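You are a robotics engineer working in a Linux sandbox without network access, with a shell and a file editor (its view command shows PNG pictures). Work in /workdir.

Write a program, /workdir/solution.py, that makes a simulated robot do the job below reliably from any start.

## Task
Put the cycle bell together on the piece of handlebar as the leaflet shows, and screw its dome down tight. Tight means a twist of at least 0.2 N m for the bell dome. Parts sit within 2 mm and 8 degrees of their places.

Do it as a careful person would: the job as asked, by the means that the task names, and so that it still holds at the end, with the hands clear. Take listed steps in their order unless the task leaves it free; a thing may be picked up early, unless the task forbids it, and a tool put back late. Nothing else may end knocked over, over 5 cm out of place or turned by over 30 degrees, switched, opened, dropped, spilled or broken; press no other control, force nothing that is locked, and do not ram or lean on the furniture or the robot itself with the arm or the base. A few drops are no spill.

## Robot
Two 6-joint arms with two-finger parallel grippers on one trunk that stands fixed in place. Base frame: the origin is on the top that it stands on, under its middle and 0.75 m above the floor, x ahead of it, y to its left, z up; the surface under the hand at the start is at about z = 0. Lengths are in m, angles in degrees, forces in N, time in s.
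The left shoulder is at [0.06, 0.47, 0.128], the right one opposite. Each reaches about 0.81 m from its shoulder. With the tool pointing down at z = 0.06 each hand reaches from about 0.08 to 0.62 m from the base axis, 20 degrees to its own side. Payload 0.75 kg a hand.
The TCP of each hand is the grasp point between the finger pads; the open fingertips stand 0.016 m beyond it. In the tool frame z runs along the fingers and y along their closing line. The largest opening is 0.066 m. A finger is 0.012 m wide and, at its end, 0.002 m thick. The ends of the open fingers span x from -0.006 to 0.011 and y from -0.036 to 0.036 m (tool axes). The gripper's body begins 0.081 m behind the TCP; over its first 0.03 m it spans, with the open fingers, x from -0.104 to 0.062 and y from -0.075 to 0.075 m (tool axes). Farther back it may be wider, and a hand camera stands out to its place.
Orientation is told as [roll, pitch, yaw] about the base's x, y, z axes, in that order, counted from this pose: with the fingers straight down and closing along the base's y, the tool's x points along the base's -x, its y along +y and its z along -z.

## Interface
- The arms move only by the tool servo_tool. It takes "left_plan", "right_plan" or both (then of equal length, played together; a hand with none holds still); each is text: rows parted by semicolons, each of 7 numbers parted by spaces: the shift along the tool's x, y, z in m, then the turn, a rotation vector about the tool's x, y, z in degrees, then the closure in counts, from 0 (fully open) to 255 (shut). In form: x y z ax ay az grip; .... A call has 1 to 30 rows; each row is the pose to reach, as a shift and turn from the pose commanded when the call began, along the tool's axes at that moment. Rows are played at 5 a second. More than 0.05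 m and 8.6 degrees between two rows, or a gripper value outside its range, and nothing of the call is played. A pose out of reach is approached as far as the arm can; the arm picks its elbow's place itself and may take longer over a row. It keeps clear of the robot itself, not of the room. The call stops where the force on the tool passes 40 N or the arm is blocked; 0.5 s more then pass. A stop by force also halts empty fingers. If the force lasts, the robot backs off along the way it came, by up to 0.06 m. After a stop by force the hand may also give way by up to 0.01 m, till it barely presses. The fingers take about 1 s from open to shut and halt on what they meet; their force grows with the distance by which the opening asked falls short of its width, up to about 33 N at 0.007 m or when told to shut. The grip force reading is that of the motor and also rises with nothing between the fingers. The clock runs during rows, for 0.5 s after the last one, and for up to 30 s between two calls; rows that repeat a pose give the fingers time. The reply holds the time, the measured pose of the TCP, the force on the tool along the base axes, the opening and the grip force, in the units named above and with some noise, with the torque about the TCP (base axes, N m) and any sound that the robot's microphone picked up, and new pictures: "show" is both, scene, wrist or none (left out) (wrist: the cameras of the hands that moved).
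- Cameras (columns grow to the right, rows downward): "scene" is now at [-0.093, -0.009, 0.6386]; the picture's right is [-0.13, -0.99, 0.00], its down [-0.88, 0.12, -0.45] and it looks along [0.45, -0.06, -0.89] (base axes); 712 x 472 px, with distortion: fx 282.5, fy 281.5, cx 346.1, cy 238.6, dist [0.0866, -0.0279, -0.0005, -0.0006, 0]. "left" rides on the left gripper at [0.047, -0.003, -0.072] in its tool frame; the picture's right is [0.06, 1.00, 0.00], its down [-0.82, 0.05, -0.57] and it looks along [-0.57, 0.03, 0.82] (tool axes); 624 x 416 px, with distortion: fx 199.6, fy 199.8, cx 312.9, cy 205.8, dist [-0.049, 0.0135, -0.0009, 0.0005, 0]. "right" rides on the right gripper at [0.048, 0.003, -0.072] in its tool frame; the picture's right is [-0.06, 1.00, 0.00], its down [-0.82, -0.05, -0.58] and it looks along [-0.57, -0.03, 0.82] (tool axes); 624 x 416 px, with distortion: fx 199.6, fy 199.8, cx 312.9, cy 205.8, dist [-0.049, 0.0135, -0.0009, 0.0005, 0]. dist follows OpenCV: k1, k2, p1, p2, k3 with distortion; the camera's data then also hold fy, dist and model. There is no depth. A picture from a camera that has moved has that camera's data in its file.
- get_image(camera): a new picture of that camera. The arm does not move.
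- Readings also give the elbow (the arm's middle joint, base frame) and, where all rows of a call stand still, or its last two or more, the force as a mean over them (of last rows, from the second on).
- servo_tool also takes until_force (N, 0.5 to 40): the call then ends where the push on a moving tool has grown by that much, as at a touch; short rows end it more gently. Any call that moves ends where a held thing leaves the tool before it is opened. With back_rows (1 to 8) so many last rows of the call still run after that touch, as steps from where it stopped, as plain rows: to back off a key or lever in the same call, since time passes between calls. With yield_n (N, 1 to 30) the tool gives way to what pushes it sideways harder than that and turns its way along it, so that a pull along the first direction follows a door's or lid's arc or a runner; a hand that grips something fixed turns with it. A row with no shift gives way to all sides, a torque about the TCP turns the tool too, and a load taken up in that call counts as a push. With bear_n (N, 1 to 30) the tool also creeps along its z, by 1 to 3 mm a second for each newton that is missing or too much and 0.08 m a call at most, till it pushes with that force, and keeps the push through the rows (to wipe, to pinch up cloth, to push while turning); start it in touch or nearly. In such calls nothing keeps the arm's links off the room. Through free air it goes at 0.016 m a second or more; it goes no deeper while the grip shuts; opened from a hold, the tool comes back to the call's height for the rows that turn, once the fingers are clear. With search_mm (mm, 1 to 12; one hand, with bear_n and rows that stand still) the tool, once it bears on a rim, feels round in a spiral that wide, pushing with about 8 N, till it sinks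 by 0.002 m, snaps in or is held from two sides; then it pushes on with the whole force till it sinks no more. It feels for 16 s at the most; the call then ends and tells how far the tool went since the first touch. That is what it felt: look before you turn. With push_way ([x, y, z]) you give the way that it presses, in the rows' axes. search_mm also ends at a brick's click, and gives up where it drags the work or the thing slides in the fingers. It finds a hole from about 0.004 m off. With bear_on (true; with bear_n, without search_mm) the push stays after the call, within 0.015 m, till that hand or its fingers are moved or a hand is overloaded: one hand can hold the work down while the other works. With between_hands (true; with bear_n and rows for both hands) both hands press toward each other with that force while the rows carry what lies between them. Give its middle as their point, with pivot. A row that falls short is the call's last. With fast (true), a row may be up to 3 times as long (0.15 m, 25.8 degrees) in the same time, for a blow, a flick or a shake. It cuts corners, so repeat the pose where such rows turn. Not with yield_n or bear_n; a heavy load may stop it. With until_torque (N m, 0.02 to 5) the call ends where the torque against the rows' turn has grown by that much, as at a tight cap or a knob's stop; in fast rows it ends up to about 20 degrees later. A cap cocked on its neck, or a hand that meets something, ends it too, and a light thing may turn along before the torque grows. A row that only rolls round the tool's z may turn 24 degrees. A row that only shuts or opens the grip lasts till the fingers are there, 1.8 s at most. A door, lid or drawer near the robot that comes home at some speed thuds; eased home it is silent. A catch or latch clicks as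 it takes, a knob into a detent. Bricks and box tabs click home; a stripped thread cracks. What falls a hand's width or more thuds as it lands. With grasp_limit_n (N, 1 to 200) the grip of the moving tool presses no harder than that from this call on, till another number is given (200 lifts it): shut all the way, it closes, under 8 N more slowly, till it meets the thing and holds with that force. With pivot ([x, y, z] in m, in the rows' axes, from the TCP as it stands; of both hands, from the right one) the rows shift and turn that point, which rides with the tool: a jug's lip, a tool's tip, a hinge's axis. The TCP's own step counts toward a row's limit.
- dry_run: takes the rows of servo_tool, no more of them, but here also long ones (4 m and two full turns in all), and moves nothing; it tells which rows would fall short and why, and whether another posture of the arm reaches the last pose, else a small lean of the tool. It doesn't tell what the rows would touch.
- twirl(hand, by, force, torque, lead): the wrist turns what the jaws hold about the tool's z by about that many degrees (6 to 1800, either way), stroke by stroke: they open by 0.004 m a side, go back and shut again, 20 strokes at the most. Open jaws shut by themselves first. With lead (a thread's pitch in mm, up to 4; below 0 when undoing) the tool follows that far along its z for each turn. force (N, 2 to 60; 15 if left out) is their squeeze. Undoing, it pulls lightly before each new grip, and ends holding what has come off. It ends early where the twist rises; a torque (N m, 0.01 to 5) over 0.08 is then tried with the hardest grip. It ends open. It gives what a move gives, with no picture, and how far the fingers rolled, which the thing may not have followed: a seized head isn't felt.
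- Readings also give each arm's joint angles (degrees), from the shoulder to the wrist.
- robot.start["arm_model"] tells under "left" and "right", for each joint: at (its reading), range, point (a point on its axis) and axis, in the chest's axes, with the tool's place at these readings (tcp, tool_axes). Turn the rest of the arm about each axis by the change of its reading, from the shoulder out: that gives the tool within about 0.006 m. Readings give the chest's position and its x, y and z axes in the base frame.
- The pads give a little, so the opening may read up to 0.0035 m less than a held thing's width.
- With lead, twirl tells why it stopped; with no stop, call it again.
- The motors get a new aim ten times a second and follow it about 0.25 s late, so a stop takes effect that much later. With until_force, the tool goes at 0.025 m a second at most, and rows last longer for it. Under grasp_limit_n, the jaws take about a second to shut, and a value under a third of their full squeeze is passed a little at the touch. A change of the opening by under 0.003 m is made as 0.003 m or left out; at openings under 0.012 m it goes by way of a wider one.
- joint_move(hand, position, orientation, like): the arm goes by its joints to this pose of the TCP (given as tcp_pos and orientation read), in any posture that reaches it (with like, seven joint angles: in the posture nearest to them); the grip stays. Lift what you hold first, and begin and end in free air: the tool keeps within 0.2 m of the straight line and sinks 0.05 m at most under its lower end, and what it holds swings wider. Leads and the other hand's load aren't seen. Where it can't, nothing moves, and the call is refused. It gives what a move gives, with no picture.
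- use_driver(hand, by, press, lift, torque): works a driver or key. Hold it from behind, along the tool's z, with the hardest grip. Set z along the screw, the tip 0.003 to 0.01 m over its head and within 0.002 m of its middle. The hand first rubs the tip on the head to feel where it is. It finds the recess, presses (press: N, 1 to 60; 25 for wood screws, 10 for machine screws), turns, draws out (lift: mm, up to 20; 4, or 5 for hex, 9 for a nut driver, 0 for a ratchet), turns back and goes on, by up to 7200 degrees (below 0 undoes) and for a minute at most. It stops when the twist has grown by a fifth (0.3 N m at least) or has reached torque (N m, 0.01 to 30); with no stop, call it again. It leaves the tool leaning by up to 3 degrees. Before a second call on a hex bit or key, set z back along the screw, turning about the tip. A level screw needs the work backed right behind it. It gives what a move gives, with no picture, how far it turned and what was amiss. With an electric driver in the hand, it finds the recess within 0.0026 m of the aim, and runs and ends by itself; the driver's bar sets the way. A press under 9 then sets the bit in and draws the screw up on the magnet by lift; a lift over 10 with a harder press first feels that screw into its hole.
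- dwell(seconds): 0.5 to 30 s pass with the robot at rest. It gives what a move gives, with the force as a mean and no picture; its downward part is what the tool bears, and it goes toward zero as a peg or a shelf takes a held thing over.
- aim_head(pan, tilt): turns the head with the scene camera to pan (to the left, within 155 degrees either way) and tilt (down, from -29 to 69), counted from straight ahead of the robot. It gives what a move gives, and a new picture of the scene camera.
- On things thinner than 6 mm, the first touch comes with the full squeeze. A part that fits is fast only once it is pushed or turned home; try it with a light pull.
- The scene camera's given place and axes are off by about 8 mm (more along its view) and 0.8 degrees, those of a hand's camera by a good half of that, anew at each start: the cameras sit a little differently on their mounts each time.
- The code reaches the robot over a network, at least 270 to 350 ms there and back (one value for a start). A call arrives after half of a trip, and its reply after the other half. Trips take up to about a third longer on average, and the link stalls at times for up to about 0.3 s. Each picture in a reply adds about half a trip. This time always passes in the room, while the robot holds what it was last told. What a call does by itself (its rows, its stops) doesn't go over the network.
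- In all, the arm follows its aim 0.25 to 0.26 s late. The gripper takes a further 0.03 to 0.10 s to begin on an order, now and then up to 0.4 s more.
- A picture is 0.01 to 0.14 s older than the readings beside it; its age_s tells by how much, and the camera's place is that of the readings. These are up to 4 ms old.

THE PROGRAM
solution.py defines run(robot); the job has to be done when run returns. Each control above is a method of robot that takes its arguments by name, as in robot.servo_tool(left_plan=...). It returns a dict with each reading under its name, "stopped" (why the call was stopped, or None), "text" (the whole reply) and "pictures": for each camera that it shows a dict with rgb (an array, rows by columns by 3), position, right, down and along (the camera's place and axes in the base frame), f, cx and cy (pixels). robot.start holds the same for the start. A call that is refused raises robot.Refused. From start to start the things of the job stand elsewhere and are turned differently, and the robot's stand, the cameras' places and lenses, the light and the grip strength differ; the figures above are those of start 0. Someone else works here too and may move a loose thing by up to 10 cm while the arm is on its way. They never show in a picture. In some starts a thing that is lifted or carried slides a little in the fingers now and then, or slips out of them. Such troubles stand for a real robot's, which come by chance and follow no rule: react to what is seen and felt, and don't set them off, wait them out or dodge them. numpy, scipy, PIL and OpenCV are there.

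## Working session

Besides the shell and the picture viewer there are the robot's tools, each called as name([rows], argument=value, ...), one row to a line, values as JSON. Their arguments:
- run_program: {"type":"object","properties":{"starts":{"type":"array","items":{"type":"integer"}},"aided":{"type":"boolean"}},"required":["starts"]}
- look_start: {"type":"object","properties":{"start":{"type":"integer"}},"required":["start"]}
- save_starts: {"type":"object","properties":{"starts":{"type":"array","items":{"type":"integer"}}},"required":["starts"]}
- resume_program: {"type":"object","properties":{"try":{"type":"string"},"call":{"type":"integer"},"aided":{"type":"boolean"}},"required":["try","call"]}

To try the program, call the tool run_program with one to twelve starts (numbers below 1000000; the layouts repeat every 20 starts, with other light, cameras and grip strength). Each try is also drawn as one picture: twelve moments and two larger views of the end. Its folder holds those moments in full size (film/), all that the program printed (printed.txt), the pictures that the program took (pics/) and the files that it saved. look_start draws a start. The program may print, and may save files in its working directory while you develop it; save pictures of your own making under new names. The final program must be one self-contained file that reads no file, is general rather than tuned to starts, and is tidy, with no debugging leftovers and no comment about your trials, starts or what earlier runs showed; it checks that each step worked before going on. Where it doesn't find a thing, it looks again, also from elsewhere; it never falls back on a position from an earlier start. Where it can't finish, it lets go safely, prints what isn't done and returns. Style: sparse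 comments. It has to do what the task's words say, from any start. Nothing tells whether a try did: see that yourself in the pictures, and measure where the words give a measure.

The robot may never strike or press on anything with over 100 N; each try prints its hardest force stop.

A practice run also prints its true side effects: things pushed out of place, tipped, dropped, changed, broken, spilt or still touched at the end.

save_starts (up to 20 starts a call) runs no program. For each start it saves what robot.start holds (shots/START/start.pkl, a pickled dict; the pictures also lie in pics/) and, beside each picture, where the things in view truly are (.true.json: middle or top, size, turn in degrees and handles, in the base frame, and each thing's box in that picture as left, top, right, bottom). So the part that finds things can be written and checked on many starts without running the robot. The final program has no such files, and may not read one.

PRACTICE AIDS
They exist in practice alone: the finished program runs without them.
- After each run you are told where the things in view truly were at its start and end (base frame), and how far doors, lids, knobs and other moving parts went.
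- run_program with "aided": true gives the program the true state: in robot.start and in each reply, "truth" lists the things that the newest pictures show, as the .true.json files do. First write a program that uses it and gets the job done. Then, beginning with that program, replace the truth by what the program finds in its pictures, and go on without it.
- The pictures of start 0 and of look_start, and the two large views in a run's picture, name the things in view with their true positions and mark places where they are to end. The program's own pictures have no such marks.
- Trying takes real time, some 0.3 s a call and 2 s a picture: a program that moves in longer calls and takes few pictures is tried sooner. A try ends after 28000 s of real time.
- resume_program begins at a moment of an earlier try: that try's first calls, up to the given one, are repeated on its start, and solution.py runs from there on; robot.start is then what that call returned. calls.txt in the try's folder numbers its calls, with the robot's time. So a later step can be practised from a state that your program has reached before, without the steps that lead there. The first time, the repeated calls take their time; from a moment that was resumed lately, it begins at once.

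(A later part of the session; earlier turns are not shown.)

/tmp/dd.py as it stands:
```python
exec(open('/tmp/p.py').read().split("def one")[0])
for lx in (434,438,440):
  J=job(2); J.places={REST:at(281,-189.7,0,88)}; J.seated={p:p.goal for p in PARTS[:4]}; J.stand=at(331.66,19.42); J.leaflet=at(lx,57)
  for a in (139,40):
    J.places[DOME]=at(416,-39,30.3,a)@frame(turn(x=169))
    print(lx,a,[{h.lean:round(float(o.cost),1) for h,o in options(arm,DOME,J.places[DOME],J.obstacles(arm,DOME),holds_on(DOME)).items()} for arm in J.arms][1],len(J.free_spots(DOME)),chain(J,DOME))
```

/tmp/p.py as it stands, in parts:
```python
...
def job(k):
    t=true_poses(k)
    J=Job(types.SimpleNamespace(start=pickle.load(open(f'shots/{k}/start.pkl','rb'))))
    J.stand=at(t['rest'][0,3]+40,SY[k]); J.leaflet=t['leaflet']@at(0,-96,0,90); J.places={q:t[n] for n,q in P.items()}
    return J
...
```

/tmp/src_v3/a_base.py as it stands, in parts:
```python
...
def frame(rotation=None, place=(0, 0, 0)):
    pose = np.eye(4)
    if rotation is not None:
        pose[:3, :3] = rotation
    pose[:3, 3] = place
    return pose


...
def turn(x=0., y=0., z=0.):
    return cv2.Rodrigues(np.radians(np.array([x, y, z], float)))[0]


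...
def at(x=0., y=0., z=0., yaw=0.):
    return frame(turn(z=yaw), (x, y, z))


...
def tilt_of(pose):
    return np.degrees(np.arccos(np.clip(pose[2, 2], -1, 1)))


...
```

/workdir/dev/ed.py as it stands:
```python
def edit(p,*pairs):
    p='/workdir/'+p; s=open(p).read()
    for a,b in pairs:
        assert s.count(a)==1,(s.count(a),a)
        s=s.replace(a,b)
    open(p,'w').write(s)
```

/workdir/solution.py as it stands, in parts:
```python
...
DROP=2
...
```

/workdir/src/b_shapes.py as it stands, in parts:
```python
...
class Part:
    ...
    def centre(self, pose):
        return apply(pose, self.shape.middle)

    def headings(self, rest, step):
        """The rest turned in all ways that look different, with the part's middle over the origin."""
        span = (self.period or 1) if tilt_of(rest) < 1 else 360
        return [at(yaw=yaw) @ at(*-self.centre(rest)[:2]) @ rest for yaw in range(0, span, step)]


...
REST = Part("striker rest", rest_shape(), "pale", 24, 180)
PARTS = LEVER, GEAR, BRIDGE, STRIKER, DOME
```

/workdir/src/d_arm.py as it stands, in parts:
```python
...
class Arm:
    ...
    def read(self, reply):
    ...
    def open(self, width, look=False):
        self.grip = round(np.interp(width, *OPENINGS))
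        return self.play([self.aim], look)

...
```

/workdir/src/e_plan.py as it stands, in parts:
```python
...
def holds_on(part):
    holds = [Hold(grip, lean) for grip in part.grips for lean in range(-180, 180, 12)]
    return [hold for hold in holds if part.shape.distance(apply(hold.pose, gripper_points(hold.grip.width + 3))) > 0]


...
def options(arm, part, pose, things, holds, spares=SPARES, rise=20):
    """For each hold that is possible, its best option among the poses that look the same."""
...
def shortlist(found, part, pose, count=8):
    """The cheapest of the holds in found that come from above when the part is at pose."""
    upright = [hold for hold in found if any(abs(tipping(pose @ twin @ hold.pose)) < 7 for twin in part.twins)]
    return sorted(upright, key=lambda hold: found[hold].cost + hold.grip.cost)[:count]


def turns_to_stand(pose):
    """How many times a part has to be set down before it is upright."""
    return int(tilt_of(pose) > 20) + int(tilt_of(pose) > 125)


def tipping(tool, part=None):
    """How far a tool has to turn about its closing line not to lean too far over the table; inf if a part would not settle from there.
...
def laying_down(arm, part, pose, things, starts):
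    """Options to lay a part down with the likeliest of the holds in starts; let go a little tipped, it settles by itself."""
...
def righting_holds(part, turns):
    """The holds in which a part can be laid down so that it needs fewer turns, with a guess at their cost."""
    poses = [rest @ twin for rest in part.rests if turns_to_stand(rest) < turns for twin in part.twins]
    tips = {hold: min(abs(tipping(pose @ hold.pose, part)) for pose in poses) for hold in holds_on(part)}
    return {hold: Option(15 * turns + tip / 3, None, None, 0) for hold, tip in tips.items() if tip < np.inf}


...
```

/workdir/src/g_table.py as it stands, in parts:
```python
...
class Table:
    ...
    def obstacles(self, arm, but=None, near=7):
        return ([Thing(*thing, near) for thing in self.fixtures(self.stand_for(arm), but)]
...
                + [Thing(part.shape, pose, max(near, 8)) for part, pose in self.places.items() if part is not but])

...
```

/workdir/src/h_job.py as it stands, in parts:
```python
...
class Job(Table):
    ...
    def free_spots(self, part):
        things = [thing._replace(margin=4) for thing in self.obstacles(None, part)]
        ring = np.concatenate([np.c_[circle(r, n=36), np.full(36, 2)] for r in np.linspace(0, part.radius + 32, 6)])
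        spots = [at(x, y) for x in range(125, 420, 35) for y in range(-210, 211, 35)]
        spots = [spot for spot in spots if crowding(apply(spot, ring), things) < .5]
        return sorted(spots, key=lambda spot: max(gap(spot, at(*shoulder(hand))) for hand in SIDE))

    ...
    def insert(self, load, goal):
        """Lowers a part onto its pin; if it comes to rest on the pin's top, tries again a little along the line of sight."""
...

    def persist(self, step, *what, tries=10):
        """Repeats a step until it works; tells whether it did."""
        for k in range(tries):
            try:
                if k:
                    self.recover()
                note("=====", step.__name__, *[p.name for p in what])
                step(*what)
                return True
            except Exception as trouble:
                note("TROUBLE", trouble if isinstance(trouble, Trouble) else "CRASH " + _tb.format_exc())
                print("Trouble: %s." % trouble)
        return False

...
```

```bash
cd /workdir; cat src/g_table.py; cat src/f_load.py; cat /tmp/p.py
```

```text
# ---------------------------------------------------------------- knowing the table and moving over it

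HEAD_AIMS = (0, 58), (-20, 50), (20, 50), (0, 68)
SPINS = 0, 90, -90, 180, 45, -45, 135, -135


class Table:
    def __init__(self, robot):
        self.robot = robot
        self.arms = [Arm(robot, hand) for hand in SIDE]
        self.stand = self.leaflet = self.overview = None
        self.scene_shift = np.zeros(3)
        # Loose things have places in the base frame, seated ones in the stand's.
        self.places, self.seated = {}, {}
        self.fallen, self.misleading = set(), []

    def stand_for(self, arm):
        return self.stand if arm is None or arm.stand is None else arm.stand

    def fixtures(self, stand, but=None):
        return [(STAND, stand)] + [(part.shape, stand @ pose) for part, pose in self.seated.items() if part is not but]

    def obstacles(self, arm, but=None, near=7):
        return ([Thing(*thing, near) for thing in self.fixtures(self.stand_for(arm), but)]
                + [Thing(shape, pose, 39 if shape is MAST else 15) for shape, pose in ROBOT] + [Thing(LEAFLET, self.leaflet, 25)]
                + [Thing(part.shape, pose, max(near, 8)) for part, pose in self.places.items() if part is not but])

    def nearest_arm(self, point):
        return min(self.arms, key=lambda arm: np.linalg.norm(point - shoulder(arm.hand)) + 60 * (arm.stand is None))

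    # ------------------------------------------------------------ moving

    def travel(self, arm, target, load=None, look=True):
        points = load.points() if load else gripper_points(round(arm.width))
        if not arm.follow(route(arm, target, points, self.obstacles(arm)), look):
            raise Trouble("the %s hand was stopped on its way" % arm.hand)

    def park(self, arm):
        home = at(345, 370 * SIDE[arm.hand], 225) @ DOWN
        if self.stand is None:
            arm.move(home, 35)
        elif gap(arm.tool, home) > 40:
            self.travel(arm, home, look=False)

    def viewpoints(self, arm, point, distance, spins=SPINS, clear=True):
        """Poses from which the tool points at a point, the most upright first."""
        things = self.obstacles(arm, near=16)
        for lean, spin in product((0, 10, -10, 20, -20, 30, -30, 40, 50), spins):
            pose = at(*point, arm.heading(point)) @ frame(turn(y=-lean)) @ at(0, 0, distance + abs(lean) / 2, spin) @ DOWN
            ends = apply(inv(self.stand_for(arm)), [(pose @ arm.mount)[:3, 3], point])
            if strain(arm, pose, raised(pose, 10)) < 1 and crowding(apply(pose, gripper_points(66)), things) < 1:
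                if not (clear and STAND.hides(ends[0], ends[1:], shrink=1.)[0]):
                    yield pose

    def look_at(self, arm, point, distances, spins=SPINS, clear=True):
        """A picture from the first viewpoint that can be reached, if any."""
        view = next((view for distance in distances for view in self.viewpoints(arm, point, distance, spins, clear)), None)
        if view is not None:
            self.travel(arm, view)
            return arm.picture()

    def take_turn(self, arm):
        """Parks the other arm; on its first turn, an arm learns its own errors from views of the stand."""
        other = self.arms[arm is self.arms[0]]
        self.park(other)
        if len(arm.sightings) >= 3:
            return
        if arm.stand is None:
            self.park(arm)
            arm.calibrate_mount()
        for distance, spin in ((125, 0), (95, 70), (95, -70), (90, 0), (110, 35), (110, -35), (140, 0)):
            guess = self.stand_for(arm)
            picture = self.look_at(arm, guess[:3, 3] + [0, 0, 40], [distance], [spin], False) if len(arm.sightings) < 4 else None
            if picture is None:
                continue
            start = search(picture, STAND, [guess @ at(yaw=yaw) for yaw in (-6, -3, 0, 3, 6)], 36, self.fixtures(guess)[1:]).pose
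            fit = picture.fit(STAND, guess, (15, 15, 10, 4, 4, 4), (8, 6, 4, 3, 2, 2), self.fixtures(start)[1:], start)
            note("  calib", arm.hand, untwist(inv(guess) @ fit.pose), fit.quality, fit.seen)
            if fit.quality > .45:
                arm.learn(picture, fit, other.stand)
                shift = arm.stand[:3, 3] - self.stand[:3, 3]
                self.scene_shift += shift
                self.stand, self.leaflet = at(*shift) @ self.stand, at(*shift) @ self.leaflet
                self.places = {part: at(*shift) @ pose for part, pose in self.places.items()}
        if len(arm.sightings) < 3:
            raise Trouble("the %s camera does not show the stand" % arm.hand)
        note("  stand", arm.stand[:2, 3], yaw_of(arm.stand), "offsets", arm.offsets, "base", arm.base[:2, 3])

    # ------------------------------------------------------------ looking

    def scene(self, aim):
        picture = Picture(self.robot.aim_head(pan=aim[0], tilt=aim[1])["pictures"]["scene"])
        picture.camera[:3, 3] += self.scene_shift
        return picture

    def find_stand(self):
        for arm in self.arms:
            self.park(arm)
        for aim in HEAD_AIMS:
            view = TopView(self.scene(aim))
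            self.leaflet = view.leaflet()
            if self.leaflet is not None:
                view.hide([(LEAFLET, self.leaflet)], 7)
                fit = view.stand()
                if fit is not None and fit.quality > .4:
                    self.stand = at(*fit.pose[:2, 3], 0, yaw_of(fit.pose))
                    return
        raise Trouble("the stand and the leaflet were not found")

    def note_places(self, picture, arm=None, sought=None, earlier=None):
        """Takes the places of the loose things from a picture; tells whether it shows the one sought."""
        stand, shown = self.stand_for(arm), []
        loose = [part for part in (*PARTS, REST) if part not in self.seated]
        for part, found in survey(picture, loose, self.leaflet, self.fixtures(stand), self.fallen, stand, earlier).items():
            for mark, pose in found:
                moved = gap(pose, self.places[part]) if part in self.places else np.inf
                least = .17 if arm is None or moved < 30 else .25 if part is sought else .5
                if part in self.fallen:
                    least = max(least, .26 if arm is None else .35 if gap(pose, picture.camera) < 220 else .7)
                if mark > least and not any(p is part and (by is arm or by is not None) and gap(pose, place) < 15 for p, by, place in self.misleading):
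                    note("  sees", part.name, mark, pose[:3, 3], yaw_of(pose), tilt_of(pose), "moved", moved) if moved > 3 or part is sought else None
                    self.places[part] = pose
                    shown.append(part)
                    break
        return sought in shown

    def scan(self, part, aim=HEAD_AIMS[0]):
        """Looks with the head's camera; a fallen part shows by what has changed since it was taken."""
        for arm in self.arms:
            self.park(arm)
        picture, usual = self.scene(aim), aim == HEAD_AIMS[0]
        if usual and part not in self.fallen:
            self.overview = picture
        leaflet = TopView(picture).leaflet()
        self.leaflet = self.leaflet if leaflet is None else leaflet
        return self.note_places(picture, sought=part, earlier=self.overview if usual and picture is not self.overview else None)

    def glance(self, part, x, y):
        point = np.array([x, y, 0])
        arm = self.nearest_arm(point)
        self.take_turn(arm)
        arm.open(WIDE)
        picture = self.look_at(arm, point, (125, 160), clear=False)
        return picture is not None and self.note_places(picture, arm, part)

    def seek(self, part, near=None):
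        """Looks for a part with the head's camera, then with the hands': where it fell, about the stand and all over."""
        if self.scan(part) or part in self.places:
            return
        spots = [] if near is None else [near[:2]]
        spots += [apply(self.stand, (x, y, 0))[:2] for x, y in ((90, 0), (-50, 0), (70, -90), (70, 90))]
        spots += [(x, y) for y in (-60, -220, 60, 220) for x in (130, 280, 430)]
        if not any(self.glance(part, *spot) for spot in spots) and not any(self.scan(part, aim) for aim in HEAD_AIMS[1:]):
            self.fallen.add(part)
            self.misleading = []
            raise Trouble("the %s was not found" % part.name)

    def examine(self, part):
        """Finds how a part lies, from above and then from close views on two sides."""
        arm = self.nearest_arm(part.centre(self.places[part]))
        self.take_turn(arm)
        arm.open(WIDE)
        place, others, quality = self.places[part], self.fixtures(arm.stand), 0.
        picture = self.look_at(arm, part.centre(place), (100, 130))
        if picture is not None:
            self.note_places(picture, arm)
            quality, pose = identify([picture], part, [part.centre(place), part.centre(self.places[part])], others, arm.stand)
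            note("  first look", quality, pose[:3, 3], yaw_of(pose), tilt_of(pose), part.lowest(pose))
        if quality > .25:
            self.places[part], point, pictures, sides = pose, part.centre(pose), [], []
            for view in (view for distance in (50, 75, 100) for view in self.viewpoints(arm, point, distance)):
                side = unit((view @ arm.mount)[:3, 3] - point)
                if len(sides) < 2 and all(side @ other < .88 for other in sides):
                    self.travel(arm, view)
                    pictures.append(arm.picture())
                    sides.append(side)
            quality, pose = identify(pictures or [picture], part, [point], others, arm.stand)
            note("  examined", len(pictures), quality, pose[:3, 3], yaw_of(pose), tilt_of(pose), part.lowest(pose))
        if quality < .4:
            self.misleading.append((part, None if picture is None else arm, place))
            del self.places[part]
            raise Trouble("the %s is not where it was seen" % part.name)
        self.places[part] = pose

    def sight(self, arm, load=None):
        """The stand's pose as the hand's camera sees it now."""
        others = self.fixtures(arm.stand)[1:] + ([(load.part.shape, load.pose)] if load else [])
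        picture = arm.picture()
        fit = picture.fit(STAND, arm.stand, (1, 1, 1, .3, .3, .3), (4, 3, 2, 2), others)
        if fit.quality < .55:
            start = picture.lined_up(STAND, arm.stand, 14, others)[0]
            fit = max(fit, picture.fit(STAND, arm.stand, (4, 4, 3, 1, 1, 1), (6, 4, 3, 2, 2), others, start), key=lambda f: f.quality)
        note("   sight", untwist(inv(arm.stand) @ fit.pose), fit.quality, fit.seen)
        if fit.quality < .3:
            raise Trouble("the stand is not where it was")
        return fit.pose

    def refit(self, arm, part, pose, reach):
        picture, others = arm.picture(), self.fixtures(arm.stand)
        start = picture.lined_up(part.shape, pose, reach, others)[0]
        tilt = .3 if tilt_of(pose) < 1 else 2
        fit = picture.fit(part.shape, pose, (3, 3, 1.3, tilt, tilt, 5), (4, 3, 2, 2), others, start, level_axes(part.shape, pose))
        note("  refit", (fit.pose - pose)[:3, 3], wrap(yaw_of(fit.pose) - yaw_of(pose)), fit.quality, "at", fit.pose[:3, 3])
        if fit.quality < .3:
            raise Trouble("the %s has moved" % part.name)
        return fit.pose


# ---------------------------------------------------------------- a part in the fingers

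class Load:
    def __init__(self, arm, part, hold, pose):
        self.arm, self.part, self.hold = arm, part, hold
        self.held = inv(arm.tool) @ pose
        self.held[1, 3] -= self.contact[1]
        self.settled, self.quality = self.held, 0.

    @property
    def pose(self):
        return self.arm.tool @ self.held

    @property
    def contact(self):
        """The middle of the grip, from the fingertips along the tool's axes."""
        return apply(self.held, self.hold.grip[:3]) - TIP

    @property
    def is_held(self):
        return self.arm.grip == 255 and self.arm.width > 1.5

    def tool_for(self, pose):
        return pose @ inv(self.held)

    def points(self):
        return np.r_[gripper_points(round(self.arm.width)), apply(self.held, self.part.shape.skin)]

    def look(self, first=False, free=True):
        """Sees how the part sits in the fingers now; unless it is on its pin, it may have slid."""
        if not self.is_held or abs(self.arm.width - self.hold.grip.width + 1) > 3.5:
            raise Trouble("the %s is not properly in the fingers" % self.part.name)
        tool, picture, shape = self.arm.tool, self.arm.picture(), self.part.shape
        pads, guess = tool @ frame(None, TIP - [0, 0, 3]), tool @ self.settled
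        fit = picture.fit(shape, guess, (1.2, .5, 1.5, 1.5, 2.5, 5) if first else (.7, .4, .7, .7, 1.5, 3), axes=pads)
        slides = [np.zeros(6)] + [sign * v for v in np.diag([3., 0, 3, 0, 14, 12])[[0, 2, 4, 5]] for sign in (-1, 1)]
        if fit.quality < .35:
            slides += [2 * v for v in slides[1:]]
        slid = max([picture.fit(shape, guess, (3, .5, 2, 1.5, 10, 12), (6, 4, 3, 2, 2), start=pads @ twist(v) @ inv(pads) @ guess, axes=pads)
                    for v in slides], key=evidence)
        note("   held", untwist(inv(pads) @ fit.pose @ inv(guess) @ pads), fit.quality, "loose", untwist(inv(pads) @ slid.pose @ inv(guess) @ pads), slid.quality)
        has_slid = free and slid.quality > max(.3, fit.quality * 1.15 + .05) and slid.seen > .6 * fit.seen
        note("   SLID") if has_slid else None
        fit = slid if has_slid else fit
        self.held, self.quality = inv(tool) @ fit.pose, fit.quality
        if has_slid or first:
            self.settled = self.held


exec(open('/workdir/dev/dv.py').read())
import time,types
from multiprocessing import Pool
P=dict(lever=LEVER,gear=GEAR,bridge=BRIDGE,striker=STRIKER,dome=DOME,rest=REST)
SY=[-20,30,30,-20,30,30,-70,30,30,-20,-20,30,-20,30,-70,30,-120,-20,30,30]
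def note(*a): pass
def job(k):
    t=true_poses(k)
    J=Job(types.SimpleNamespace(start=pickle.load(open(f'shots/{k}/start.pkl','rb'))))
    J.stand=at(t['rest'][0,3]+40,SY[k]); J.leaflet=t['leaflet']@at(0,-96,0,90); J.places={q:t[n] for n,q in P.items()}
    return J
def chain(J,q):
    s=''
    for it in range(4):
        try: w,fin=J.plan(q)
        except Trouble: s+='NONE'; break
        s+='%s%.1f g%d%s l%d'%(w.arm.hand[0].upper(),w.cost,w.hold.grip.yaw,'h'*w.hold.grip.handle,w.hold.lean); w.arm.stand=J.stand
        if fin: break
        J.places[q]=w.end.pose; s+=' >t%d '%tilt_of(w.end.pose)
    return s
def one(k):
    t0=time.time(); J=job(k); s='%2d'%k
    for q in PARTS:
        s+=' | '+chain(J,q); del J.places[q]; J.seated[q]=q.goal
    return s+' %.0fs'%(time.time()-t0)
if __name__=='__main__':
    print([len(holds_on(p)) for p in PARTS])
    with Pool(2) as Q: print('\n'.join(Q.map(one,range(20))))
```

```bash
cd /workdir; cat src/a_base.py src/d_arm.py
```

```text
"""Assembles the cycle bell. Lengths are in mm and angles in degrees; poses are 4 x 4 matrices."""
from collections import namedtuple
from functools import lru_cache
from itertools import product

import cv2
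import numpy as np
from scipy.optimize import least_squares
from scipy.spatial.transform import Rotation


# ---------------------------------------------------------------- poses and kinematics

def frame(rotation=None, place=(0, 0, 0)):
    pose = np.eye(4)
    if rotation is not None:
        pose[:3, :3] = rotation
    pose[:3, 3] = place
    return pose


def inv(pose):
    return frame(pose[:3, :3].T, -pose[:3, :3].T @ pose[:3, 3])


def turn(x=0., y=0., z=0.):
    return cv2.Rodrigues(np.radians(np.array([x, y, z], float)))[0]


def twist(v):
    return frame(turn(*v[3:]), v[:3])


def untwist(pose):
    return np.r_[pose[:3, 3], Rotation.from_matrix(pose[:3, :3]).as_rotvec(degrees=True)]


def at(x=0., y=0., z=0., yaw=0.):
    return frame(turn(z=yaw), (x, y, z))


def raised(pose, by):
    return at(z=by) @ pose


def backed(pose, by):
    return pose @ at(z=-by)


def apply(pose, points):
    return np.asarray(points, float) @ pose[:3, :3].T + pose[:3, 3]


def unit(v):
    return v / np.maximum(np.linalg.norm(v, axis=-1, keepdims=True), 1e-12)


def wrap(angle, period=360):
    return (angle + period / 2) % period - period / 2


def yaw_of(pose):
    return np.degrees(np.arctan2(pose[1, 0] - pose[0, 1], pose[0, 0] + pose[1, 1]))


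def tilt_of(pose):
    return np.degrees(np.arccos(np.clip(pose[2, 2], -1, 1)))


def gap(a, b):
    return np.linalg.norm(a[:2, 3] - b[:2, 3])


DOWN = frame(np.diag([-1., 1., -1.]))
SIDE = {"left": 1, "right": -1}
UPPER_ARM = np.array([59.5, 0, 300])
FOREARM, HAND = 300., 200.
# The upper arms are kept from leaning far back, where the room is not seen.
JOINT_LOW = np.array([-170, -20, 27, -150, 14, -168])
JOINT_HIGH = np.array([170, 68, 165, 150, 121, 168])


def shoulder(hand):
    return np.array([60, 470 * SIDE[hand], 128.])


def forward(hand, q):
    upper = turn(z=q[0]) @ turn(y=q[1])
    fore = upper @ turn(y=q[2])
    tool = fore @ turn(z=q[3]) @ turn(y=q[4]) @ turn(z=q[5])
    return frame(tool, shoulder(hand) + upper @ UPPER_ARM + FOREARM * fore[:, 2] + HAND * tool[:, 2])


def inverse(hand, pose):
    """Joint angles for a tool pose; out of reach, those of the stretched arm."""
    wrist = pose[:3, 3] - HAND * pose[:3, 2] - shoulder(hand)
    upper, kink = np.linalg.norm(UPPER_ARM), np.arctan2(UPPER_ARM[0], UPPER_ARM[2])
    bend = np.arccos(np.clip((wrist @ wrist - upper ** 2 - FOREARM ** 2) / (2 * upper * FOREARM), -1, 1))
    lift = np.arctan2(np.hypot(*wrist[:2]), wrist[2]) - np.arctan2(FOREARM * np.sin(bend), upper + FOREARM * np.cos(bend))
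    q = np.degrees([np.arctan2(wrist[1], wrist[0]), lift - kink, bend + kink])
    m = (turn(z=q[0]) @ turn(y=q[1] + q[2])).T @ pose[:3, :3]
    return np.r_[q, np.degrees([np.arctan2(m[1, 2], m[0, 2]), np.arccos(np.clip(m[2, 2], -1, 1)), np.arctan2(m[2, 1], -m[2, 0])])]


def slack(q):
    """How far the joints are from their nearest limit."""
    return min((q - JOINT_LOW).min(), (JOINT_HIGH - q).min())


# ---------------------------------------------------------------- arms

OPENINGS = [0, 9.9, 18.9, 34.9, 49.9, 65.6], [255, 220, 180, 120, 60, 0]
WIDE = 65.6
# How far each joint trails its command, at first guess.
BACKLASH = np.array([.16, .7, .3, .12, .2, .18])


class Trouble(Exception):
    """A step did not work."""


def nominal_mount(hand):
    x = np.array([.06 * SIDE[hand], .9982, 0])
    z = np.array([-.574, .0345 * SIDE[hand], .8182])
    z = unit(z - x * (x @ z))
    return frame(np.array([x, np.cross(z, x), z]).T, [47.5, -2.8 * SIDE[hand], -72])


def between(a, b, step, angle=7.):
    """Evenly spaced poses on the straight way from a (left out) to b."""
    move = untwist(inv(a) @ b)
    n = int(max(1, np.ceil(np.linalg.norm(move[:3]) / step), np.ceil(np.linalg.norm(move[3:]) / angle)))
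    return [a @ twist(move * (k + 1) / n) for k in range(n)]


class Arm:
    """One arm, moved in true poses: it allows for joint offsets and friction, and knows its camera's mount."""

    def __init__(self, robot, hand):
        self.robot, self.hand = robot, hand
        self.mount = nominal_mount(hand)
        self.offsets, self.base = np.zeros(6), np.eye(4)
        self.stand, self.sightings = None, []
        self.grip = 0
        self.lead = np.c_[np.zeros(6), BACKLASH]
        self.doubt = np.array([np.diag([1, (b / 2) ** 2]) for b in BACKLASH])
        self.read(robot.start)
        self.forget_aim()

    def read(self, reply):
        self.reply = reply
        angles = Rotation.from_euler("xyz", reply[self.hand + "_orientation"], degrees=True)
        self.joints = inverse(self.hand, frame(angles.as_matrix(), np.array(reply[self.hand + "_tcp_pos"]) * 1000) @ DOWN)
        self.width = reply[self.hand + "_width"] * 1000
        self.push = reply[self.hand + "_wrist_force"][2]
        self.bears = self.push > 5
        self.torque = reply[self.hand + "_wrist_torque"][2]
        return reply

    def forget_aim(self):
        """After a call that moved the commanded pose by itself, takes it to be where the tool is."""
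        self.aim = self.joints.copy()
        self.doubt[:, 0, 0] += BACKLASH ** 2

    def pose(self, joints):
        return self.base @ forward(self.hand, joints + self.offsets)

    @property
    def tool(self):
        return self.pose(self.joints)

    def solve(self, pose):
        return inverse(self.hand, inv(self.base) @ pose) - self.offsets

    def heading(self, point):
        return np.degrees(np.arctan2(*(point - shoulder(self.hand))[1::-1]))

    def play(self, aims, look=False, hold=1, **options):
        """Commands a series of joint angles; tells whether all of it was played."""
        poses = [forward(self.hand, self.aim)]
        for aim in aims:
            poses += between(poses[-1], forward(self.hand, aim), 45, 8)
        poses += poses[-1:] * hold
        while len(poses) > 1:
            rows = [untwist(inv(poses[0]) @ pose) for pose in poses[1:21]]
            poses = poses[len(rows):]
            plan = ";".join("%.6f %.6f %.6f %.4f %.4f %.4f %d" % (*row[:3] / 1000, *row[3:], self.grip) for row in rows)
            show = "wrist" if look and len(poses) == 1 else "none"
            reply = self.read(self.robot.servo_tool(**{self.hand + "_plan": plan}, show=show, **options))
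            if reply["stopped"] or "out of reach" in reply["text"]:
                self.forget_aim()
                return False
        self.aim = np.array(aims[-1])
        return True

    def follow(self, path, look=False, touch=False):
        """Goes through a series of joint angles, leading each joint by its backlash."""
        before = q = self.joints
        lead, run, aims = self.aim - q, np.zeros(6), []
        for target in path:
            step, q = target - q, target
            run = np.where(step * run < 0, step, run + step)
            edge = self.lead[:, 0] + np.sign(run) * self.lead[:, 1] * np.where(abs(run) < .3, .85, 1)
            lead = lead + (edge - lead) * np.clip(abs(step) / .04, 0, 1) * (np.sign(run) * (edge - lead) > 0)
            aims.append(q + lead)
        done = self.play(aims, look)
        if done and not touch and not self.bears:
            self.learn_backlash(run, self.joints - before)
        return done

    def learn_backlash(self, asked, moved):
        """A Kalman filter for each joint on the middle and the half width of its dead band."""
        for j in range(6):
            self.doubt[j] += np.diag([.0003, .0001]) * (1 + abs(moved[1:3]).sum())
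            way = np.array([1, np.sign(asked[j])])
            miss = self.aim[j] - self.joints[j] - way @ self.lead[j]
            if abs(asked[j]) > 1 or moved[j] * way[1] > .1 or miss * way[1] > 0:
                gain = self.doubt[j] @ way / (way @ self.doubt[j] @ way + .15 ** 2)
                self.lead[j] += gain * miss
                self.doubt[j] -= np.outer(gain, way @ self.doubt[j])
        self.lead[:, 1] = np.clip(self.lead[:, 1], BACKLASH / 4, BACKLASH * 2)

    def line(self, a, b, step):
        return [self.solve(pose) for pose in between(a, b, step)]

    def move(self, pose, step=20, look=False, touch=False):
        return self.follow(self.line(self.tool, pose, step), look, touch)

    def relax(self, press=0.):
        """Aims at where the arm stands, or by press below it."""
        return self.play([inverse(self.hand, raised(forward(self.hand, self.joints + self.lead[:, 0]), -press))])

    def open(self, width, look=False):
        self.grip = round(np.interp(width, *OPENINGS))
        return self.play([self.aim], look)

    def shut(self, force=200, look=False):
        self.grip = 255
        return self.play([self.aim], look, grasp_limit_n=force)

    def roll(self, to, step, **options):
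        """Turns the last joint alone; tells whether it got there."""
        while abs(to - self.aim[5]) > .01:
            by = np.clip(to - self.aim[5], -170, 170)
            rows = np.linspace(0, by, int(min(30, np.ceil(abs(by) / step))) + 1)[1:]
            plan = ";".join("0 0 0 0 0 %.3f %d" % (row, self.grip) for row in rows)
            if self.read(self.robot.servo_tool(**{self.hand + "_plan": plan}, show="none", **options))["stopped"]:
                self.forget_aim()
                return False
            self.aim[5] += by
        return True

    def within_reach(self, pose, pull=0):
        """The pose drawn toward the shoulder by pull, and farther if the arm would be stretched."""
        inward = unit((shoulder(self.hand) - pose[:3, 3]) * [1, 1, 0])
        while self.solve(at(*inward * pull) @ pose)[2] < JOINT_LOW[2] + 3 and pull < 300:
            pull += 4
        return at(*inward * pull) @ pose

    def picture(self):
        """The hand camera's picture from where the arm stands now."""
        if self.hand not in self.reply.get("pictures", {}):
            self.reply = {**self.reply, "pictures": self.robot.get_image(camera=self.hand)["pictures"]}
        picture = Picture(self.reply["pictures"][self.hand])
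        picture.camera = self.tool @ self.mount
        picture.block_fingers(self.mount, self.width)
        return picture

    def calibrate_mount(self):
        """Finds how the camera sits on the hand from its view of the fingers at three openings."""
        nominal, sigma, views = nominal_mount(self.hand), np.array([3, 3, 4, .45, .45, .45]), []
        # The fingers are fitted in the camera's frame, so that their pose errs as the mount does.
        for width in (14, 36, WIDE):
            self.open(width, look=True)
            picture = self.picture()
            picture.camera, picture.blocked = np.eye(4), picture.blocked & False
            views.append((picture, finger_shape(self.width).moved(inv(nominal))))
        picture, fingers = views[0]
        starts = [at(*picture.best_shift(fingers, at(z=z), 26)[0] * .35, z) for z in (-14, -7, 0, 7, 14)]
        found = [picture.fit(fingers, np.eye(4), sigma, (10, 8, 6, 4, 3, 2), start=start).pose for start in starts for picture, fingers in views]
        start = max(found, key=lambda pose: sum(picture.strength(fingers, pose) for picture, fingers in views))
        fits = [picture.fit(fingers, np.eye(4), sigma, (4, 3, 2, 2), start=start) for picture, fingers in views]
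        if min(fit.quality for fit in fits) < .4:
            raise Trouble("the %s camera does not show its fingers" % self.hand)
        information = np.diag(sigma ** -2) + sum(fit.information for fit in fits)
        pull = sum(fit.information @ untwist(fit.pose) for fit in fits)
        self.mount = nominal @ inv(twist(np.linalg.solve(information, pull)))

    def learn(self, picture, fit, known=None):
        """Refits the joint offsets to all sightings of the stand, whose place may be known from the other arm."""
        spread = np.linalg.inv(fit.information + np.eye(6) * 1e-3) + np.diag([.4, .4, .4, .1, .1, .1]) ** 2
        self.sightings.append((self.joints, self.mount @ inv(picture.camera) @ fit.pose, np.linalg.cholesky(np.linalg.inv(spread)).T))

        def misses(x):
            stand = inv(at(x[6], x[7], 0, x[8]))
            return np.concatenate([x[:6] / 1.5] + [weight @ untwist(stand @ forward(self.hand, q + x[:6]) @ seen)
                                                   for q, seen, weight in self.sightings])

        x = least_squares(misses, np.r_[self.offsets, fit.pose[:2, 3], yaw_of(fit.pose)], loss="soft_l1", f_scale=2).x
        shift = np.mean([forward(self.hand, q) - forward(self.hand, q + x[:6]) for q, _, _ in self.sightings], 0)[:2, 3]
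        self.offsets, self.base = x[:6], at(*(shift if known is None else known[:2, 3] - x[6:8]))
        self.stand = self.base @ at(x[6], x[7], 0, x[8])
```

```bash
cd /workdir; python3 - <<'E'
import sys; sys.path.insert(0,'dev')
from ed import edit
edit('src/g_table.py',
("""        if quality > .25:
            self.places[part], point, pictures, sides = pose, part.centre(pose), [], []""",
"""        least = .3 if quality > .45 else .4
        if quality > .25:
            self.places[part], point, pictures, sides = pose, part.centre(pose), [], []"""),
("        if quality < .4:\n            self.misleading","        if quality < least:\n            self.misleading"))
edit('src/h_job.py',("tries=10","tries=14"))
E
dev/build.sh; cat dev/dv.py | head -20; cat > /tmp/dd2.py <<'E'
exec(open('/tmp/p.py').read().split("def one")[0])
J=job(2); J.places={REST:at(281,-189.7,0,88)}; J.seated={p:p.goal for p in PARTS[:4]}; J.stand=at(331.66,19.42); J.leaflet=at(438,57)
J.places[DOME]=at(416,-39,30.3,139)@frame(turn(x=169))
part=DOME
starts=[options(arm,DOME,J.places[DOME],J.obstacles(arm,DOME),holds_on(DOME)) for arm in J.arms]
print([{h.lean:round(float(o.cost),1) for h,o in s.items()} for s in starts])
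print([(round(tilt_of(r)),turns_to_stand(r)) for r in DOME.rests], len(DOME.twins))
things=J.obstacles(None,part,12)
for rest in part.rests:
    turns=turns_to_stand(rest)
    if not turns: continue
    g=righting_holds(part,turns)
    print({h.lean:round(o.cost,1) for h,o in g.items()})
    sl=shortlist(g,part,rest); print('short',[h.lean for h in sl])
    for spot in J.free_spots(part)[:24:6]:
        for pose in part.headings(rest,30)[:2]:
            print(spot[:2,3],[{h.lean:round(float(o.cost),1) for h,o in laying_down(arm,part,spot@pose,things,f).items()} for arm,f in zip(J.arms,starts)],
              [{h.lean:round(float(o.cost),1) for h,o in options(arm,part,spot@pose,things,{h:g[h] for h in sl}).items()} for arm in J.arms])
E
OMP_NUM_THREADS=1 python3 /tmp/dd2.py; grep -n "class Part" -A48 src/b_shapes.py; grep -n "DOME =" -B12 -A6 src/b_shapes.py
```

```text
import sys,glob,pickle,json
sys.path.insert(0,'/workdir/dev')
for f in sorted(glob.glob('/workdir/src/*.py')): exec(compile(open(f).read(),f,'exec'),globals())
from util import sheet,crop,views,grid
np.set_printoptions(precision=2,suppress=True,linewidth=220)
def note(*a): print(*[('%.2f'%x if isinstance(x,float) else x) for x in a])
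def load(run):
    s,l=pickle.load(open(glob.glob(f'/workdir/runs/{run}/log.pkl')[0],'rb'))
    for _,_,r in l:
        for p in r.get('pictures',{}).values():
            if p['rgb'].ndim<3: p['rgb']=cv2.imdecode(p['rgb'],1)
    return s,l
def draw(pic,items,centre,w=120,h=100,s=4,label=None,reach=None):
    u=pic.pixels(np.array(centre,float)).astype(int); x0=int(np.clip(u[0]-w//2,0,pic.rgb.shape[1]-w)); y0=int(np.clip(u[1]-h//2,0,pic.rgb.shape[0]-h))
    im=crop(np.clip(pic.rgb,0,255).astype('uint8'),x0,y0,w,h,s,label,1.15)
    for (shape,pose),col in zip(items,((0,255,0),(255,255,0),(0,255,255),(255,0,255))*3):
        for p in pic.outline(shape,pose)[1]: cv2.circle(im,tuple(np.round((p-[x0,y0]+.5)*s*8-4).astype(int).tolist()),5,col,-1,cv2.LINE_AA,3)
        if reach:
            m=pic.match(shape,pose,reach)
            for p in m[1][m[3]>0]: cv2.circle(im,tuple(np.round((p-[x0,y0]+.5)*s*8-4).astype(int).tolist()),5,(255,0,255),-1,cv2.LINE_AA,3)
[{-168: 6.9, -156: 13.3, 144: 35.8, 156: 5.5}, {-180: 1.4, -168: 1.7, -156: 5.2, 156: 2.3, 168: 1.6}]
[(0, 0), (180, 2)] 24
{-132: np.float64(46.7), -120: np.float64(42.7), -108: np.float64(38.7), -96: np.float64(34.7), -84: np.float64(30.7), -72: np.float64(30.0), -60: np.float64(30.0), -48: np.float64(30.0), -36: np.float64(30.0), -24: np.float64(30.0), -12: np.float64(30.0), 0: np.float64(30.0), 12: np.float64(30.0), 24: np.float64(30.0), 36: np.float64(30.0), 48: np.float64(34.0), 60: np.float64(38.0), 72: np.float64(42.0), 84: np.float64(46.0)}
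short []
[125.   0.] [{-168: 0.5, -156: 1.0, 144: 1.7, 156: 1.0}, {-180: 0.0, -168: 0.5, -156: 1.0, 156: 1.0, 168: 0.5}] [{}, {}]
[125.   0.] [{-168: 0.5, -156: 1.0, 144: 1.7, 156: 1.0}, {-180: 0.0, -168: 0.5, -156: 1.0, 156: 1.0, 168: 0.5}] [{}, {}]
[160. -35.] [{-168: 0.5, -156: 1.1, 144: 1.6, 156: 1.0}, {-180: 0.0, -168: 0.5, -156: 1.0, 156: 1.0, 168: 0.5}] [{}, {}]
[160. -35.] [{-168: 0.5, -156: 1.1, 144: 1.6, 156: 1.0}, {-180: 0.0, -168: 0.5, -156: 1.0, 156: 1.0, 168: 0.5}] [{}, {}]
[125. -70.] [{-168: 0.6, -156: 1.1, 144: 1.6, 156: 1.0}, {-180: 0.0, -168: 0.5, -156: 1.0, 156: 1.0, 168: 0.5}] [{}, {}]
[125. -70.] [{-168: 0.6, -156: 1.1, 144: 1.6, 156: 1.0}, {-180: 0.0, -168: 0.5, -156: 1.0, 156: 1.0, 168: 0.5}] [{}, {}]
[230. -70.] [{-168: 0.6, -156: 1.2, 144: 1.6, 156: 1.0}, {-180: 0.0, -168: 0.5, -156: 1.0, 156: 1.0, 168: 0.5}] [{}, {}]
[230. -70.] [{-168: 0.7, -156: 1.2, 144: 1.6, 156: 1.0}, {-180: 0.0, -168: 0.5, -156: 1.0, 156: 1.0, 168: 0.5}] [{}, {}]
255:class Part:
256-    """colour, radius: the blob that it makes in a picture; period: the turn after which it looks the same (0: round);
257-    goal: its pose on the stand; top: the height of its pin; downs: its directions that point down when it lies tipped."""
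258-
259-    def __init__(self, name, shape, colour, radius, period, goal=np.eye(4), top=0., grips=(), downs=()):
260-        self.name, self.shape, self.colour, self.radius, self.period = name, shape, colour, radius, period
261-        self.goal, self.entry, self.grips = goal, top - goal[2, 3], grips
262-        self.twins = [at(yaw=yaw) for yaw in range(0, 360, period or 15)]
263-        self.rests = [np.eye(4)]
264-        for down in unit(np.array(downs, float).reshape(-1, 3)):
265-            pose = frame(turn(*unit(np.cross(down, [0, 0, -1])) * np.degrees(np.arccos(-down[2]))))
266-            self.rests.append(raised(pose, -self.lowest(pose)))
267-
268-    def lowest(self, pose):
269-        return apply(pose, self.shape.skin)[:, 2].min()
270-
271-    def centre(self, pose):
272-        return apply(pose, self.shape.middle)
273-
274-    def headings(self, rest, step):
275-        """The rest turned in all ways that look different, with the part's middle over the origin."""
276-        span = (self.period or 1) if tilt_of(rest) < 1 else 360
277-        return [at(yaw=yaw) @ at(*-self.centre(rest)[:2]) @ rest for yaw in range(0, span, step)]
278-
279-
280-LEVER = Part("thumb lever", lever_shape(), "red", 18, 360, at(*FRONT_PIN, FLOOR, -5.8), PIN_TOP,
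281-             [Grip(0, 0, 7, yaw, 8.7, 3, abs(wrap(yaw, 180)) / 40) for yaw in range(0, 360, 20)]
282-             + [Grip(-24.45, 0, 8, yaw, 16.2, 3, .5, True) for yaw in (0, 180)]
283-             + [Grip(-24.45, y, 10.5, yaw, 4.1, 3, 4, True) for yaw in (90, 270) for y in (-4, 4)],
284-             [(-.112, -.994, 0), (.16, .987, 0), (-1, 0, 0), (.173, 0, .985)])
285-GEAR = Part("gear wheel", gear_shape(), "pale", 9, 0, at(*SIDE_PIN, FLOOR), PIN_TOP, [Grip(0, 0, 6.7, 0, 18, 3.7)],
286-            [(.59, 0, -.81), (1, 0, 0), (.001, 0, 1)])
287-BRIDGE = Part("gear bridge", bridge_shape(), "blue", 8, 180, at(-9.5, -8.5, 56.2, -34.4), PIN_TOP,
288-              [Grip(0, 0, 3.15, 90, 31, 2.6)] + [Grip(x, 0, 3.15, 0, 8, 2.6, .5 + abs(x) / 8) for x in (0, -8, 8)]
289-              + [Grip(x, 0, 3.15, 0, 6.3, 3, 2, True, 90) for x in (0, -9, 9)], [(0, 1, 0)])
290-STRIKER = Part("striker", striker_shape(), "brass", 20, 180, at(0, 0, 49, 90), POST_TOP,
291-               [Grip(0, 0, 16.6, 0, 11.5, 3.6), Grip(0, 0, 17.6, 90, 41, 4, .25), Grip(0, 0, 6, 90, 11.5, 3, 1, True)],
292-               [(0, 1, 0), (.001, 0, 1)])
293-DOME = Part("dome", Dome(), "pale", 29, 0, at(0, 0, 55.3), 61.3, [Grip(0, 0, 7.5, 0, 58.6, 3.5)], [(.001, 0, 1)])
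294-REST = Part("striker rest", rest_shape(), "pale", 24, 180)
295-PARTS = LEVER, GEAR, BRIDGE, STRIKER, DOME
296-
297-
281-             [Grip(0, 0, 7, yaw, 8.7, 3, abs(wrap(yaw, 180)) / 40) for yaw in range(0, 360, 20)]
282-             + [Grip(-24.45, 0, 8, yaw, 16.2, 3, .5, True) for yaw in (0, 180)]
283-             + [Grip(-24.45, y, 10.5, yaw, 4.1, 3, 4, True) for yaw in (90, 270) for y in (-4, 4)],
284-             [(-.112, -.994, 0), (.16, .987, 0), (-1, 0, 0), (.173, 0, .985)])
285-GEAR = Part("gear wheel", gear_shape(), "pale", 9, 0, at(*SIDE_PIN, FLOOR), PIN_TOP, [Grip(0, 0, 6.7, 0, 18, 3.7)],
286-            [(.59, 0, -.81), (1, 0, 0), (.001, 0, 1)])
287-BRIDGE = Part("gear bridge", bridge_shape(), "blue", 8, 180, at(-9.5, -8.5, 56.2, -34.4), PIN_TOP,
288-              [Grip(0, 0, 3.15, 90, 31, 2.6)] + [Grip(x, 0, 3.15, 0, 8, 2.6, .5 + abs(x) / 8) for x in (0, -8, 8)]
289-              + [Grip(x, 0, 3.15, 0, 6.3, 3, 2, True, 90) for x in (0, -9, 9)], [(0, 1, 0)])
290-STRIKER = Part("striker", striker_shape(), "brass", 20, 180, at(0, 0, 49, 90), POST_TOP,
291-               [Grip(0, 0, 16.6, 0, 11.5, 3.6), Grip(0, 0, 17.6, 90, 41, 4, .25), Grip(0, 0, 6, 90, 11.5, 3, 1, True)],
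292-               [(0, 1, 0), (.001, 0, 1)])
293:DOME = Part("dome", Dome(), "pale", 29, 0, at(0, 0, 55.3), 61.3, [Grip(0, 0, 7.5, 0, 58.6, 3.5)], [(.001, 0, 1)])
294-REST = Part("striker rest", rest_shape(), "pale", 24, 180)
295-PARTS = LEVER, GEAR, BRIDGE, STRIKER, DOME
296-
297-
```

```bash
cd /workdir; cat /tmp/q4.py | head -30; OMP_NUM_THREADS=1 timeout 500 python3 /tmp/q4.py > /tmp/q4_before.txt; python3 - <<'E'
import sys; sys.path.insert(0,'dev')
from ed import edit
edit('src/e_plan.py',
("""    upright = [hold for hold in found if any(abs(tipping(pose @ twin @ hold.pose)) < 7 for twin in part.twins)]
    return sorted(upright, key=lambda hold: found[hold].cost + hold.grip.cost)[:count]""",
"""    tips = {hold: min(abs(tipping(pose @ twin @ hold.pose)) for twin in part.twins) for hold in found}
    upright = [hold for hold in found if tips[hold] < (13 if part is DOME else 7)]
    return sorted(upright, key=lambda hold: found[hold].cost + hold.grip.cost)[:count]"""))
E
time OMP_NUM_THREADS=1 python3 /tmp/dd.py; tail -20 /tmp/q4_before.txt | cut -c1-200
```

```text
exec(open('/tmp/p.py').read().split("def one")[0])
def chain(J,q):
    s=''
    for it in range(5):
        try: w,fin=J.plan(q)
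        except Trouble: return s+'NONE'
        s+='%s%.0f g%d%s l%d'%(w.arm.hand[0].upper(),w.cost,w.hold.grip.yaw,'h'*w.hold.grip.handle+'r'*(w.hold.grip.roll>0),w.hold.lean); w.arm.stand=J.stand
        if fin: return s
        p=w.end.pose; rest=max([r@t for r in q.rests for t in q.twins],key=lambda r:r[2,:3]@p[2,:3]); ax=np.cross(p[:3,:3]@rest[2,:3],[0,0,1.])
        c=q.centre(p); p2=frame(turn(*unit(ax)*np.degrees(np.arcsin(min(1,np.linalg.norm(ax))))))@p; p2=at(*(c-q.centre(p2))[:2])@p2
        J.places[q]=raised(p2,-q.lowest(p2)); s+=' >t%d(%d) '%(tilt_of(p2),tilt_of(p))
    return s+'LOOP'
def one(a):
    qi,ri,seed=a; rng=np.random.default_rng(seed*100+qi*10+ri); k=rng.integers(20); J=job(k); q=PARTS[qi]; t0=time.time()
    for o in PARTS[:qi]: del J.places[o]; J.seated[o]=o.goal
    while True:
        p=at(*(J.places[q][:2,3]+rng.normal(0,40,2)),0,rng.uniform(0,360))@q.rests[ri]
        if min(t.shape.distance(apply(inv(t.pose)@p,q.shape.skin)) for t in J.obstacles(None,q))>0: break
    J.places[q]=p; rel=(p-J.stand)[:2,3]
    return '%s t%d (%d,%d) rel(%d,%d): %s %.0fs'%(q.name[:7],tilt_of(p),*p[:2,3],*rel,chain(J,q),time.time()-t0)
if __name__=='__main__':
    print([len(holds_on(p)) for p in PARTS])
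    with Pool(2) as Q: print('\n'.join(Q.map(one,[(qi,ri,s) for qi in (4,) for ri in range(1,len(PARTS[qi].rests)) for s in range(10)],1)))
434 139 {-180: 2.0, -168: 2.3, -156: 6.0, 156: 3.1, 168: 2.2} 60 R55.0 g0 l-180 >t179 R41.8 g0 l-132 >t49 R2.4 g0 l36
434 40 {-180: 1.9, -168: 2.4, -156: 12.2, 144: 15.8, 156: 8.0, 168: 2.4} 60 R54.9 g0 l-180 >t179 R41.8 g0 l-132 >t49 R2.4 g0 l36
438 139 {-180: 1.4, -168: 1.7, -156: 5.2, 156: 2.3, 168: 1.6} 61 R54.4 g0 l-180 >t179 R41.8 g0 l-132 >t49 R2.4 g0 l36
438 40 {-180: 1.3, -168: 1.8, -156: 10.3, -144: 10.9, 120: 13.5, 144: 10.7, 156: 6.1, 168: 1.8} 61 R54.4 g0 l-180 >t179 R41.8 g0 l-132 >t49 R2.4 g0 l36
440 139 {-180: 1.2, -168: 1.5, -156: 4.9, -144: 12.3, 144: 12.3, 156: 2.0, 168: 1.5} 61 R54.2 g0 l-180 >t179 R41.8 g0 l-132 >t49 R2.4 g0 l36
440 40 {-180: 1.2, -168: 1.7, -156: 9.5, -144: 9.6, 120: 12.1, 144: 9.4, 156: 5.3, 168: 1.7} 61 R54.2 g0 l-180 >t179 R41.8 g0 l-132 >t49 R2.4 g0 l36
[276, 30, 210, 77, 30]
dome t179 (265,-43) rel(-59,-73): R42 g0 l-132 >t0(49) R1 g0 l0 14s
dome t179 (253,-56) rel(-121,-86): R42 g0 l-132 >t0(49) L1 g0 l0 13s
dome t179 (443,208) rel(68,178): L42 g0 l-132 >t0(50) L0 g0 l0 13s
dome t179 (44,-197) rel(-230,-227): L42 g0 l-132 >t0(49) R1 g0 l0 12s
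dome t179 (-6,195) rel(-231,165): L42 g0 l-132 >t0(49) L0 g0 l0 12s
dome t179 (342,-330) rel(67,-260): R43 g0 l-132 >t0(49) R0 g0 l0 13s
dome t179 (215,62) rel(-109,32): L42 g0 l-132 >t0(49) L0 g0 l0 13s
dome t179 (-56,-162) rel(-281,-142): R42 g0 l-132 >t0(49) L1 g0 l0 14s
dome t179 (258,-10) rel(-116,9): R42 g0 l-132 >t0(49) R0 g0 l0 14s
dome t179 (165,-129) rel(-109,-109): R42 g0 l-132 >t0(50) L1 g0 l0 12s
real	4m30.145s
user	4m27.617s
sys	0m0.062s
```

```bash
cd /workdir; dev/build.sh; cat dev/build.sh; wc -l solution.py; grep -c "DROP" solution.py; cat dev/hook.py; cat dev/check.py
```

```text
#!/bin/bash
# build.sh [RUNDIR N [EXPERIMENT.py]]
cd /workdir
if [ -n "$3" ]; then sed '/^# DEV/,$d' runs/$1/solution.py | grep -v '^RESUME=' > solution.py; cat $3 >> solution.py; else cat src/*.py > solution.py; fi
[ -n "$1" ] && echo "RESUME=('$1',$2)" >> solution.py
cat dev/hook.py >> solution.py; python3 -m py_compile solution.py
1832 solution.py
0


# DEV
import pickle as _pk, time as _time, traceback as _tb
np.set_printoptions(precision=2,suppress=True,linewidth=220)
_LOG=[];_NOTES=[]
def note(*a):
    _NOTES.append('[%d] '%len(_LOG)+' '.join(('%.2f'%x if isinstance(x,float) else str(x)) for x in a))
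def _decode(r):
    return {**r,'pictures':{c:{**p,'rgb':cv2.imdecode(p['rgb'],1) if p['rgb'].ndim<3 else p['rgb']} for c,p in r.get('pictures',{}).items()}}
class _Rec:
    def __init__(s,r):
        s._r=r; s.start=r.start; s.Refused=r.Refused; s._old=[]
        if globals().get('RESUME'):
            s.start,l=_pk.load(open('/workdir/runs/%s/log.pkl'%RESUME[0],'rb')); s._old=l[:RESUME[1]]
    def __getattr__(s,n):
        def f(**k):
            if len(_LOG)<len(s._old):
                o=s._old[len(_LOG)]; _LOG.append(o)
                if (n,k)!=o[:2]: note('REPLAY DIFFERS',n,o[0])
                return _decode(o[2])
            if 'experiment' in globals() and s._old and not _JOB[1:]:
                _JOB.append(1); raise _Switch()
            try: r=getattr(s._r,n)(**k)
            except s.Refused as e:
                note('REFUSED',n,e); raise
            _LOG.append((n,k,{**r,'pictures':{c:{**p,'rgb':cv2.imencode('.png',np.asarray(p['rgb'],np.uint8))[1]} for c,p in r.get('pictures',{}).items()}}))
            if r.get('stopped'): note('STOPPED',r['stopped'])
            for key in r:
                if 'sound' in key or 'reach' in key or 'heard' in key: note('REPLY',key,r[key])
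            return r
        return f
class _Switch(BaseException): pass
_JOB=[]
def _run(robot):
    _JOB.append(Job(robot))
    try: _JOB[0].work()
    except _Switch: experiment(_JOB[0])
def run(robot):
    t=_time.process_time(); rec=_Rec(robot)
    try: _run(rec)
    except Exception: _NOTES.append(_tb.format_exc()); print('CRASH',_tb.format_exc()[-600:])
    finally:
        print('calls',len(_LOG),'pics',sum(len(x[2]['pictures']) for x in _LOG),'t',max([x[2].get('t',0) for x in _LOG]+[0]),'cpu %.0f'%(_time.process_time()-t))
        open('notes.txt','w').write('\n'.join(_NOTES)+'\n'); _pk.dump((rec.start,_LOG),open('log.pkl','wb'))
import sys,glob,pickle,re,numpy as np
N={'red thumb lever':('lev',(-24,-3,54),-90,360),'cream gear wheel':('gea',(0,-15,51),0,0),'blue gear bridge':('bri',(-9.5,-8.5,59.5),-34.4,180),'bell striker':('str',(0,0,60),90,180),'bell dome':('dom',(0,0,68),0,0)}
for d in sorted(sum([glob.glob(f'/workdir/runs/{a}*') for a in sys.argv[1:]],[])):
    s,l=pickle.load(open(d+'/log.pkl','rb')); notes=open(d+'/notes.txt').read()
    H={n:[] for n in N}
    for i,(_,_,r) in enumerate(l):
        for t in r.get('truth') or []:
            if t['name'] in N: H[t['name']].append((i+1,np.array(t['centre'])*1000,t['yaw'],t.get('tilt',0)))
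    out=d.split('/')[-1]
    if H['bell dome']:
        S=H['bell dome'][-1][1]*[1,1,0]
        for n,(k,c,y,p) in N.items():
            def err(h): return np.linalg.norm(h[1]-S-c),((h[2]-y+p/2)%p-p/2 if p else 0),h[3]
            if not H[n]: continue
            ok=[e[0]<(4 if k=='dom' else 2.1) and abs(e[1])<=8 and e[2]<8 for e in map(err,H[n])]
            since=H[n][max([j+1 for j,o in enumerate(ok) if not o]+[0])][0] if ok[-1] else -1
            first=next((H[n][j][0] for j,o in enumerate(ok) if o),-1)
            e=err(H[n][-1]); out+=' |%s %.1f %+d t%d @%d%s'%(k,*e,first,'' if since==first else '/%d'%since)
    F=max(np.linalg.norm(r[h+'_wrist_force']) for _,_,r in l for h in ('left','right') if h+'_wrist_force' in r)
    tw=re.findall(r'tighten \[([^]]*)\]',notes); tw=[max(map(float,t.split())) for t in tw]
    print(out,'F%.0f'%F,tw,*['%s:%d'%(k,notes.count(k)) for k in ('NOT IN','SLID','STRAIGHTEN','RELAY','TROUBLE','STOPPED','examined','REPLY') if notes.count(k)>(k=='STOPPED')])
```

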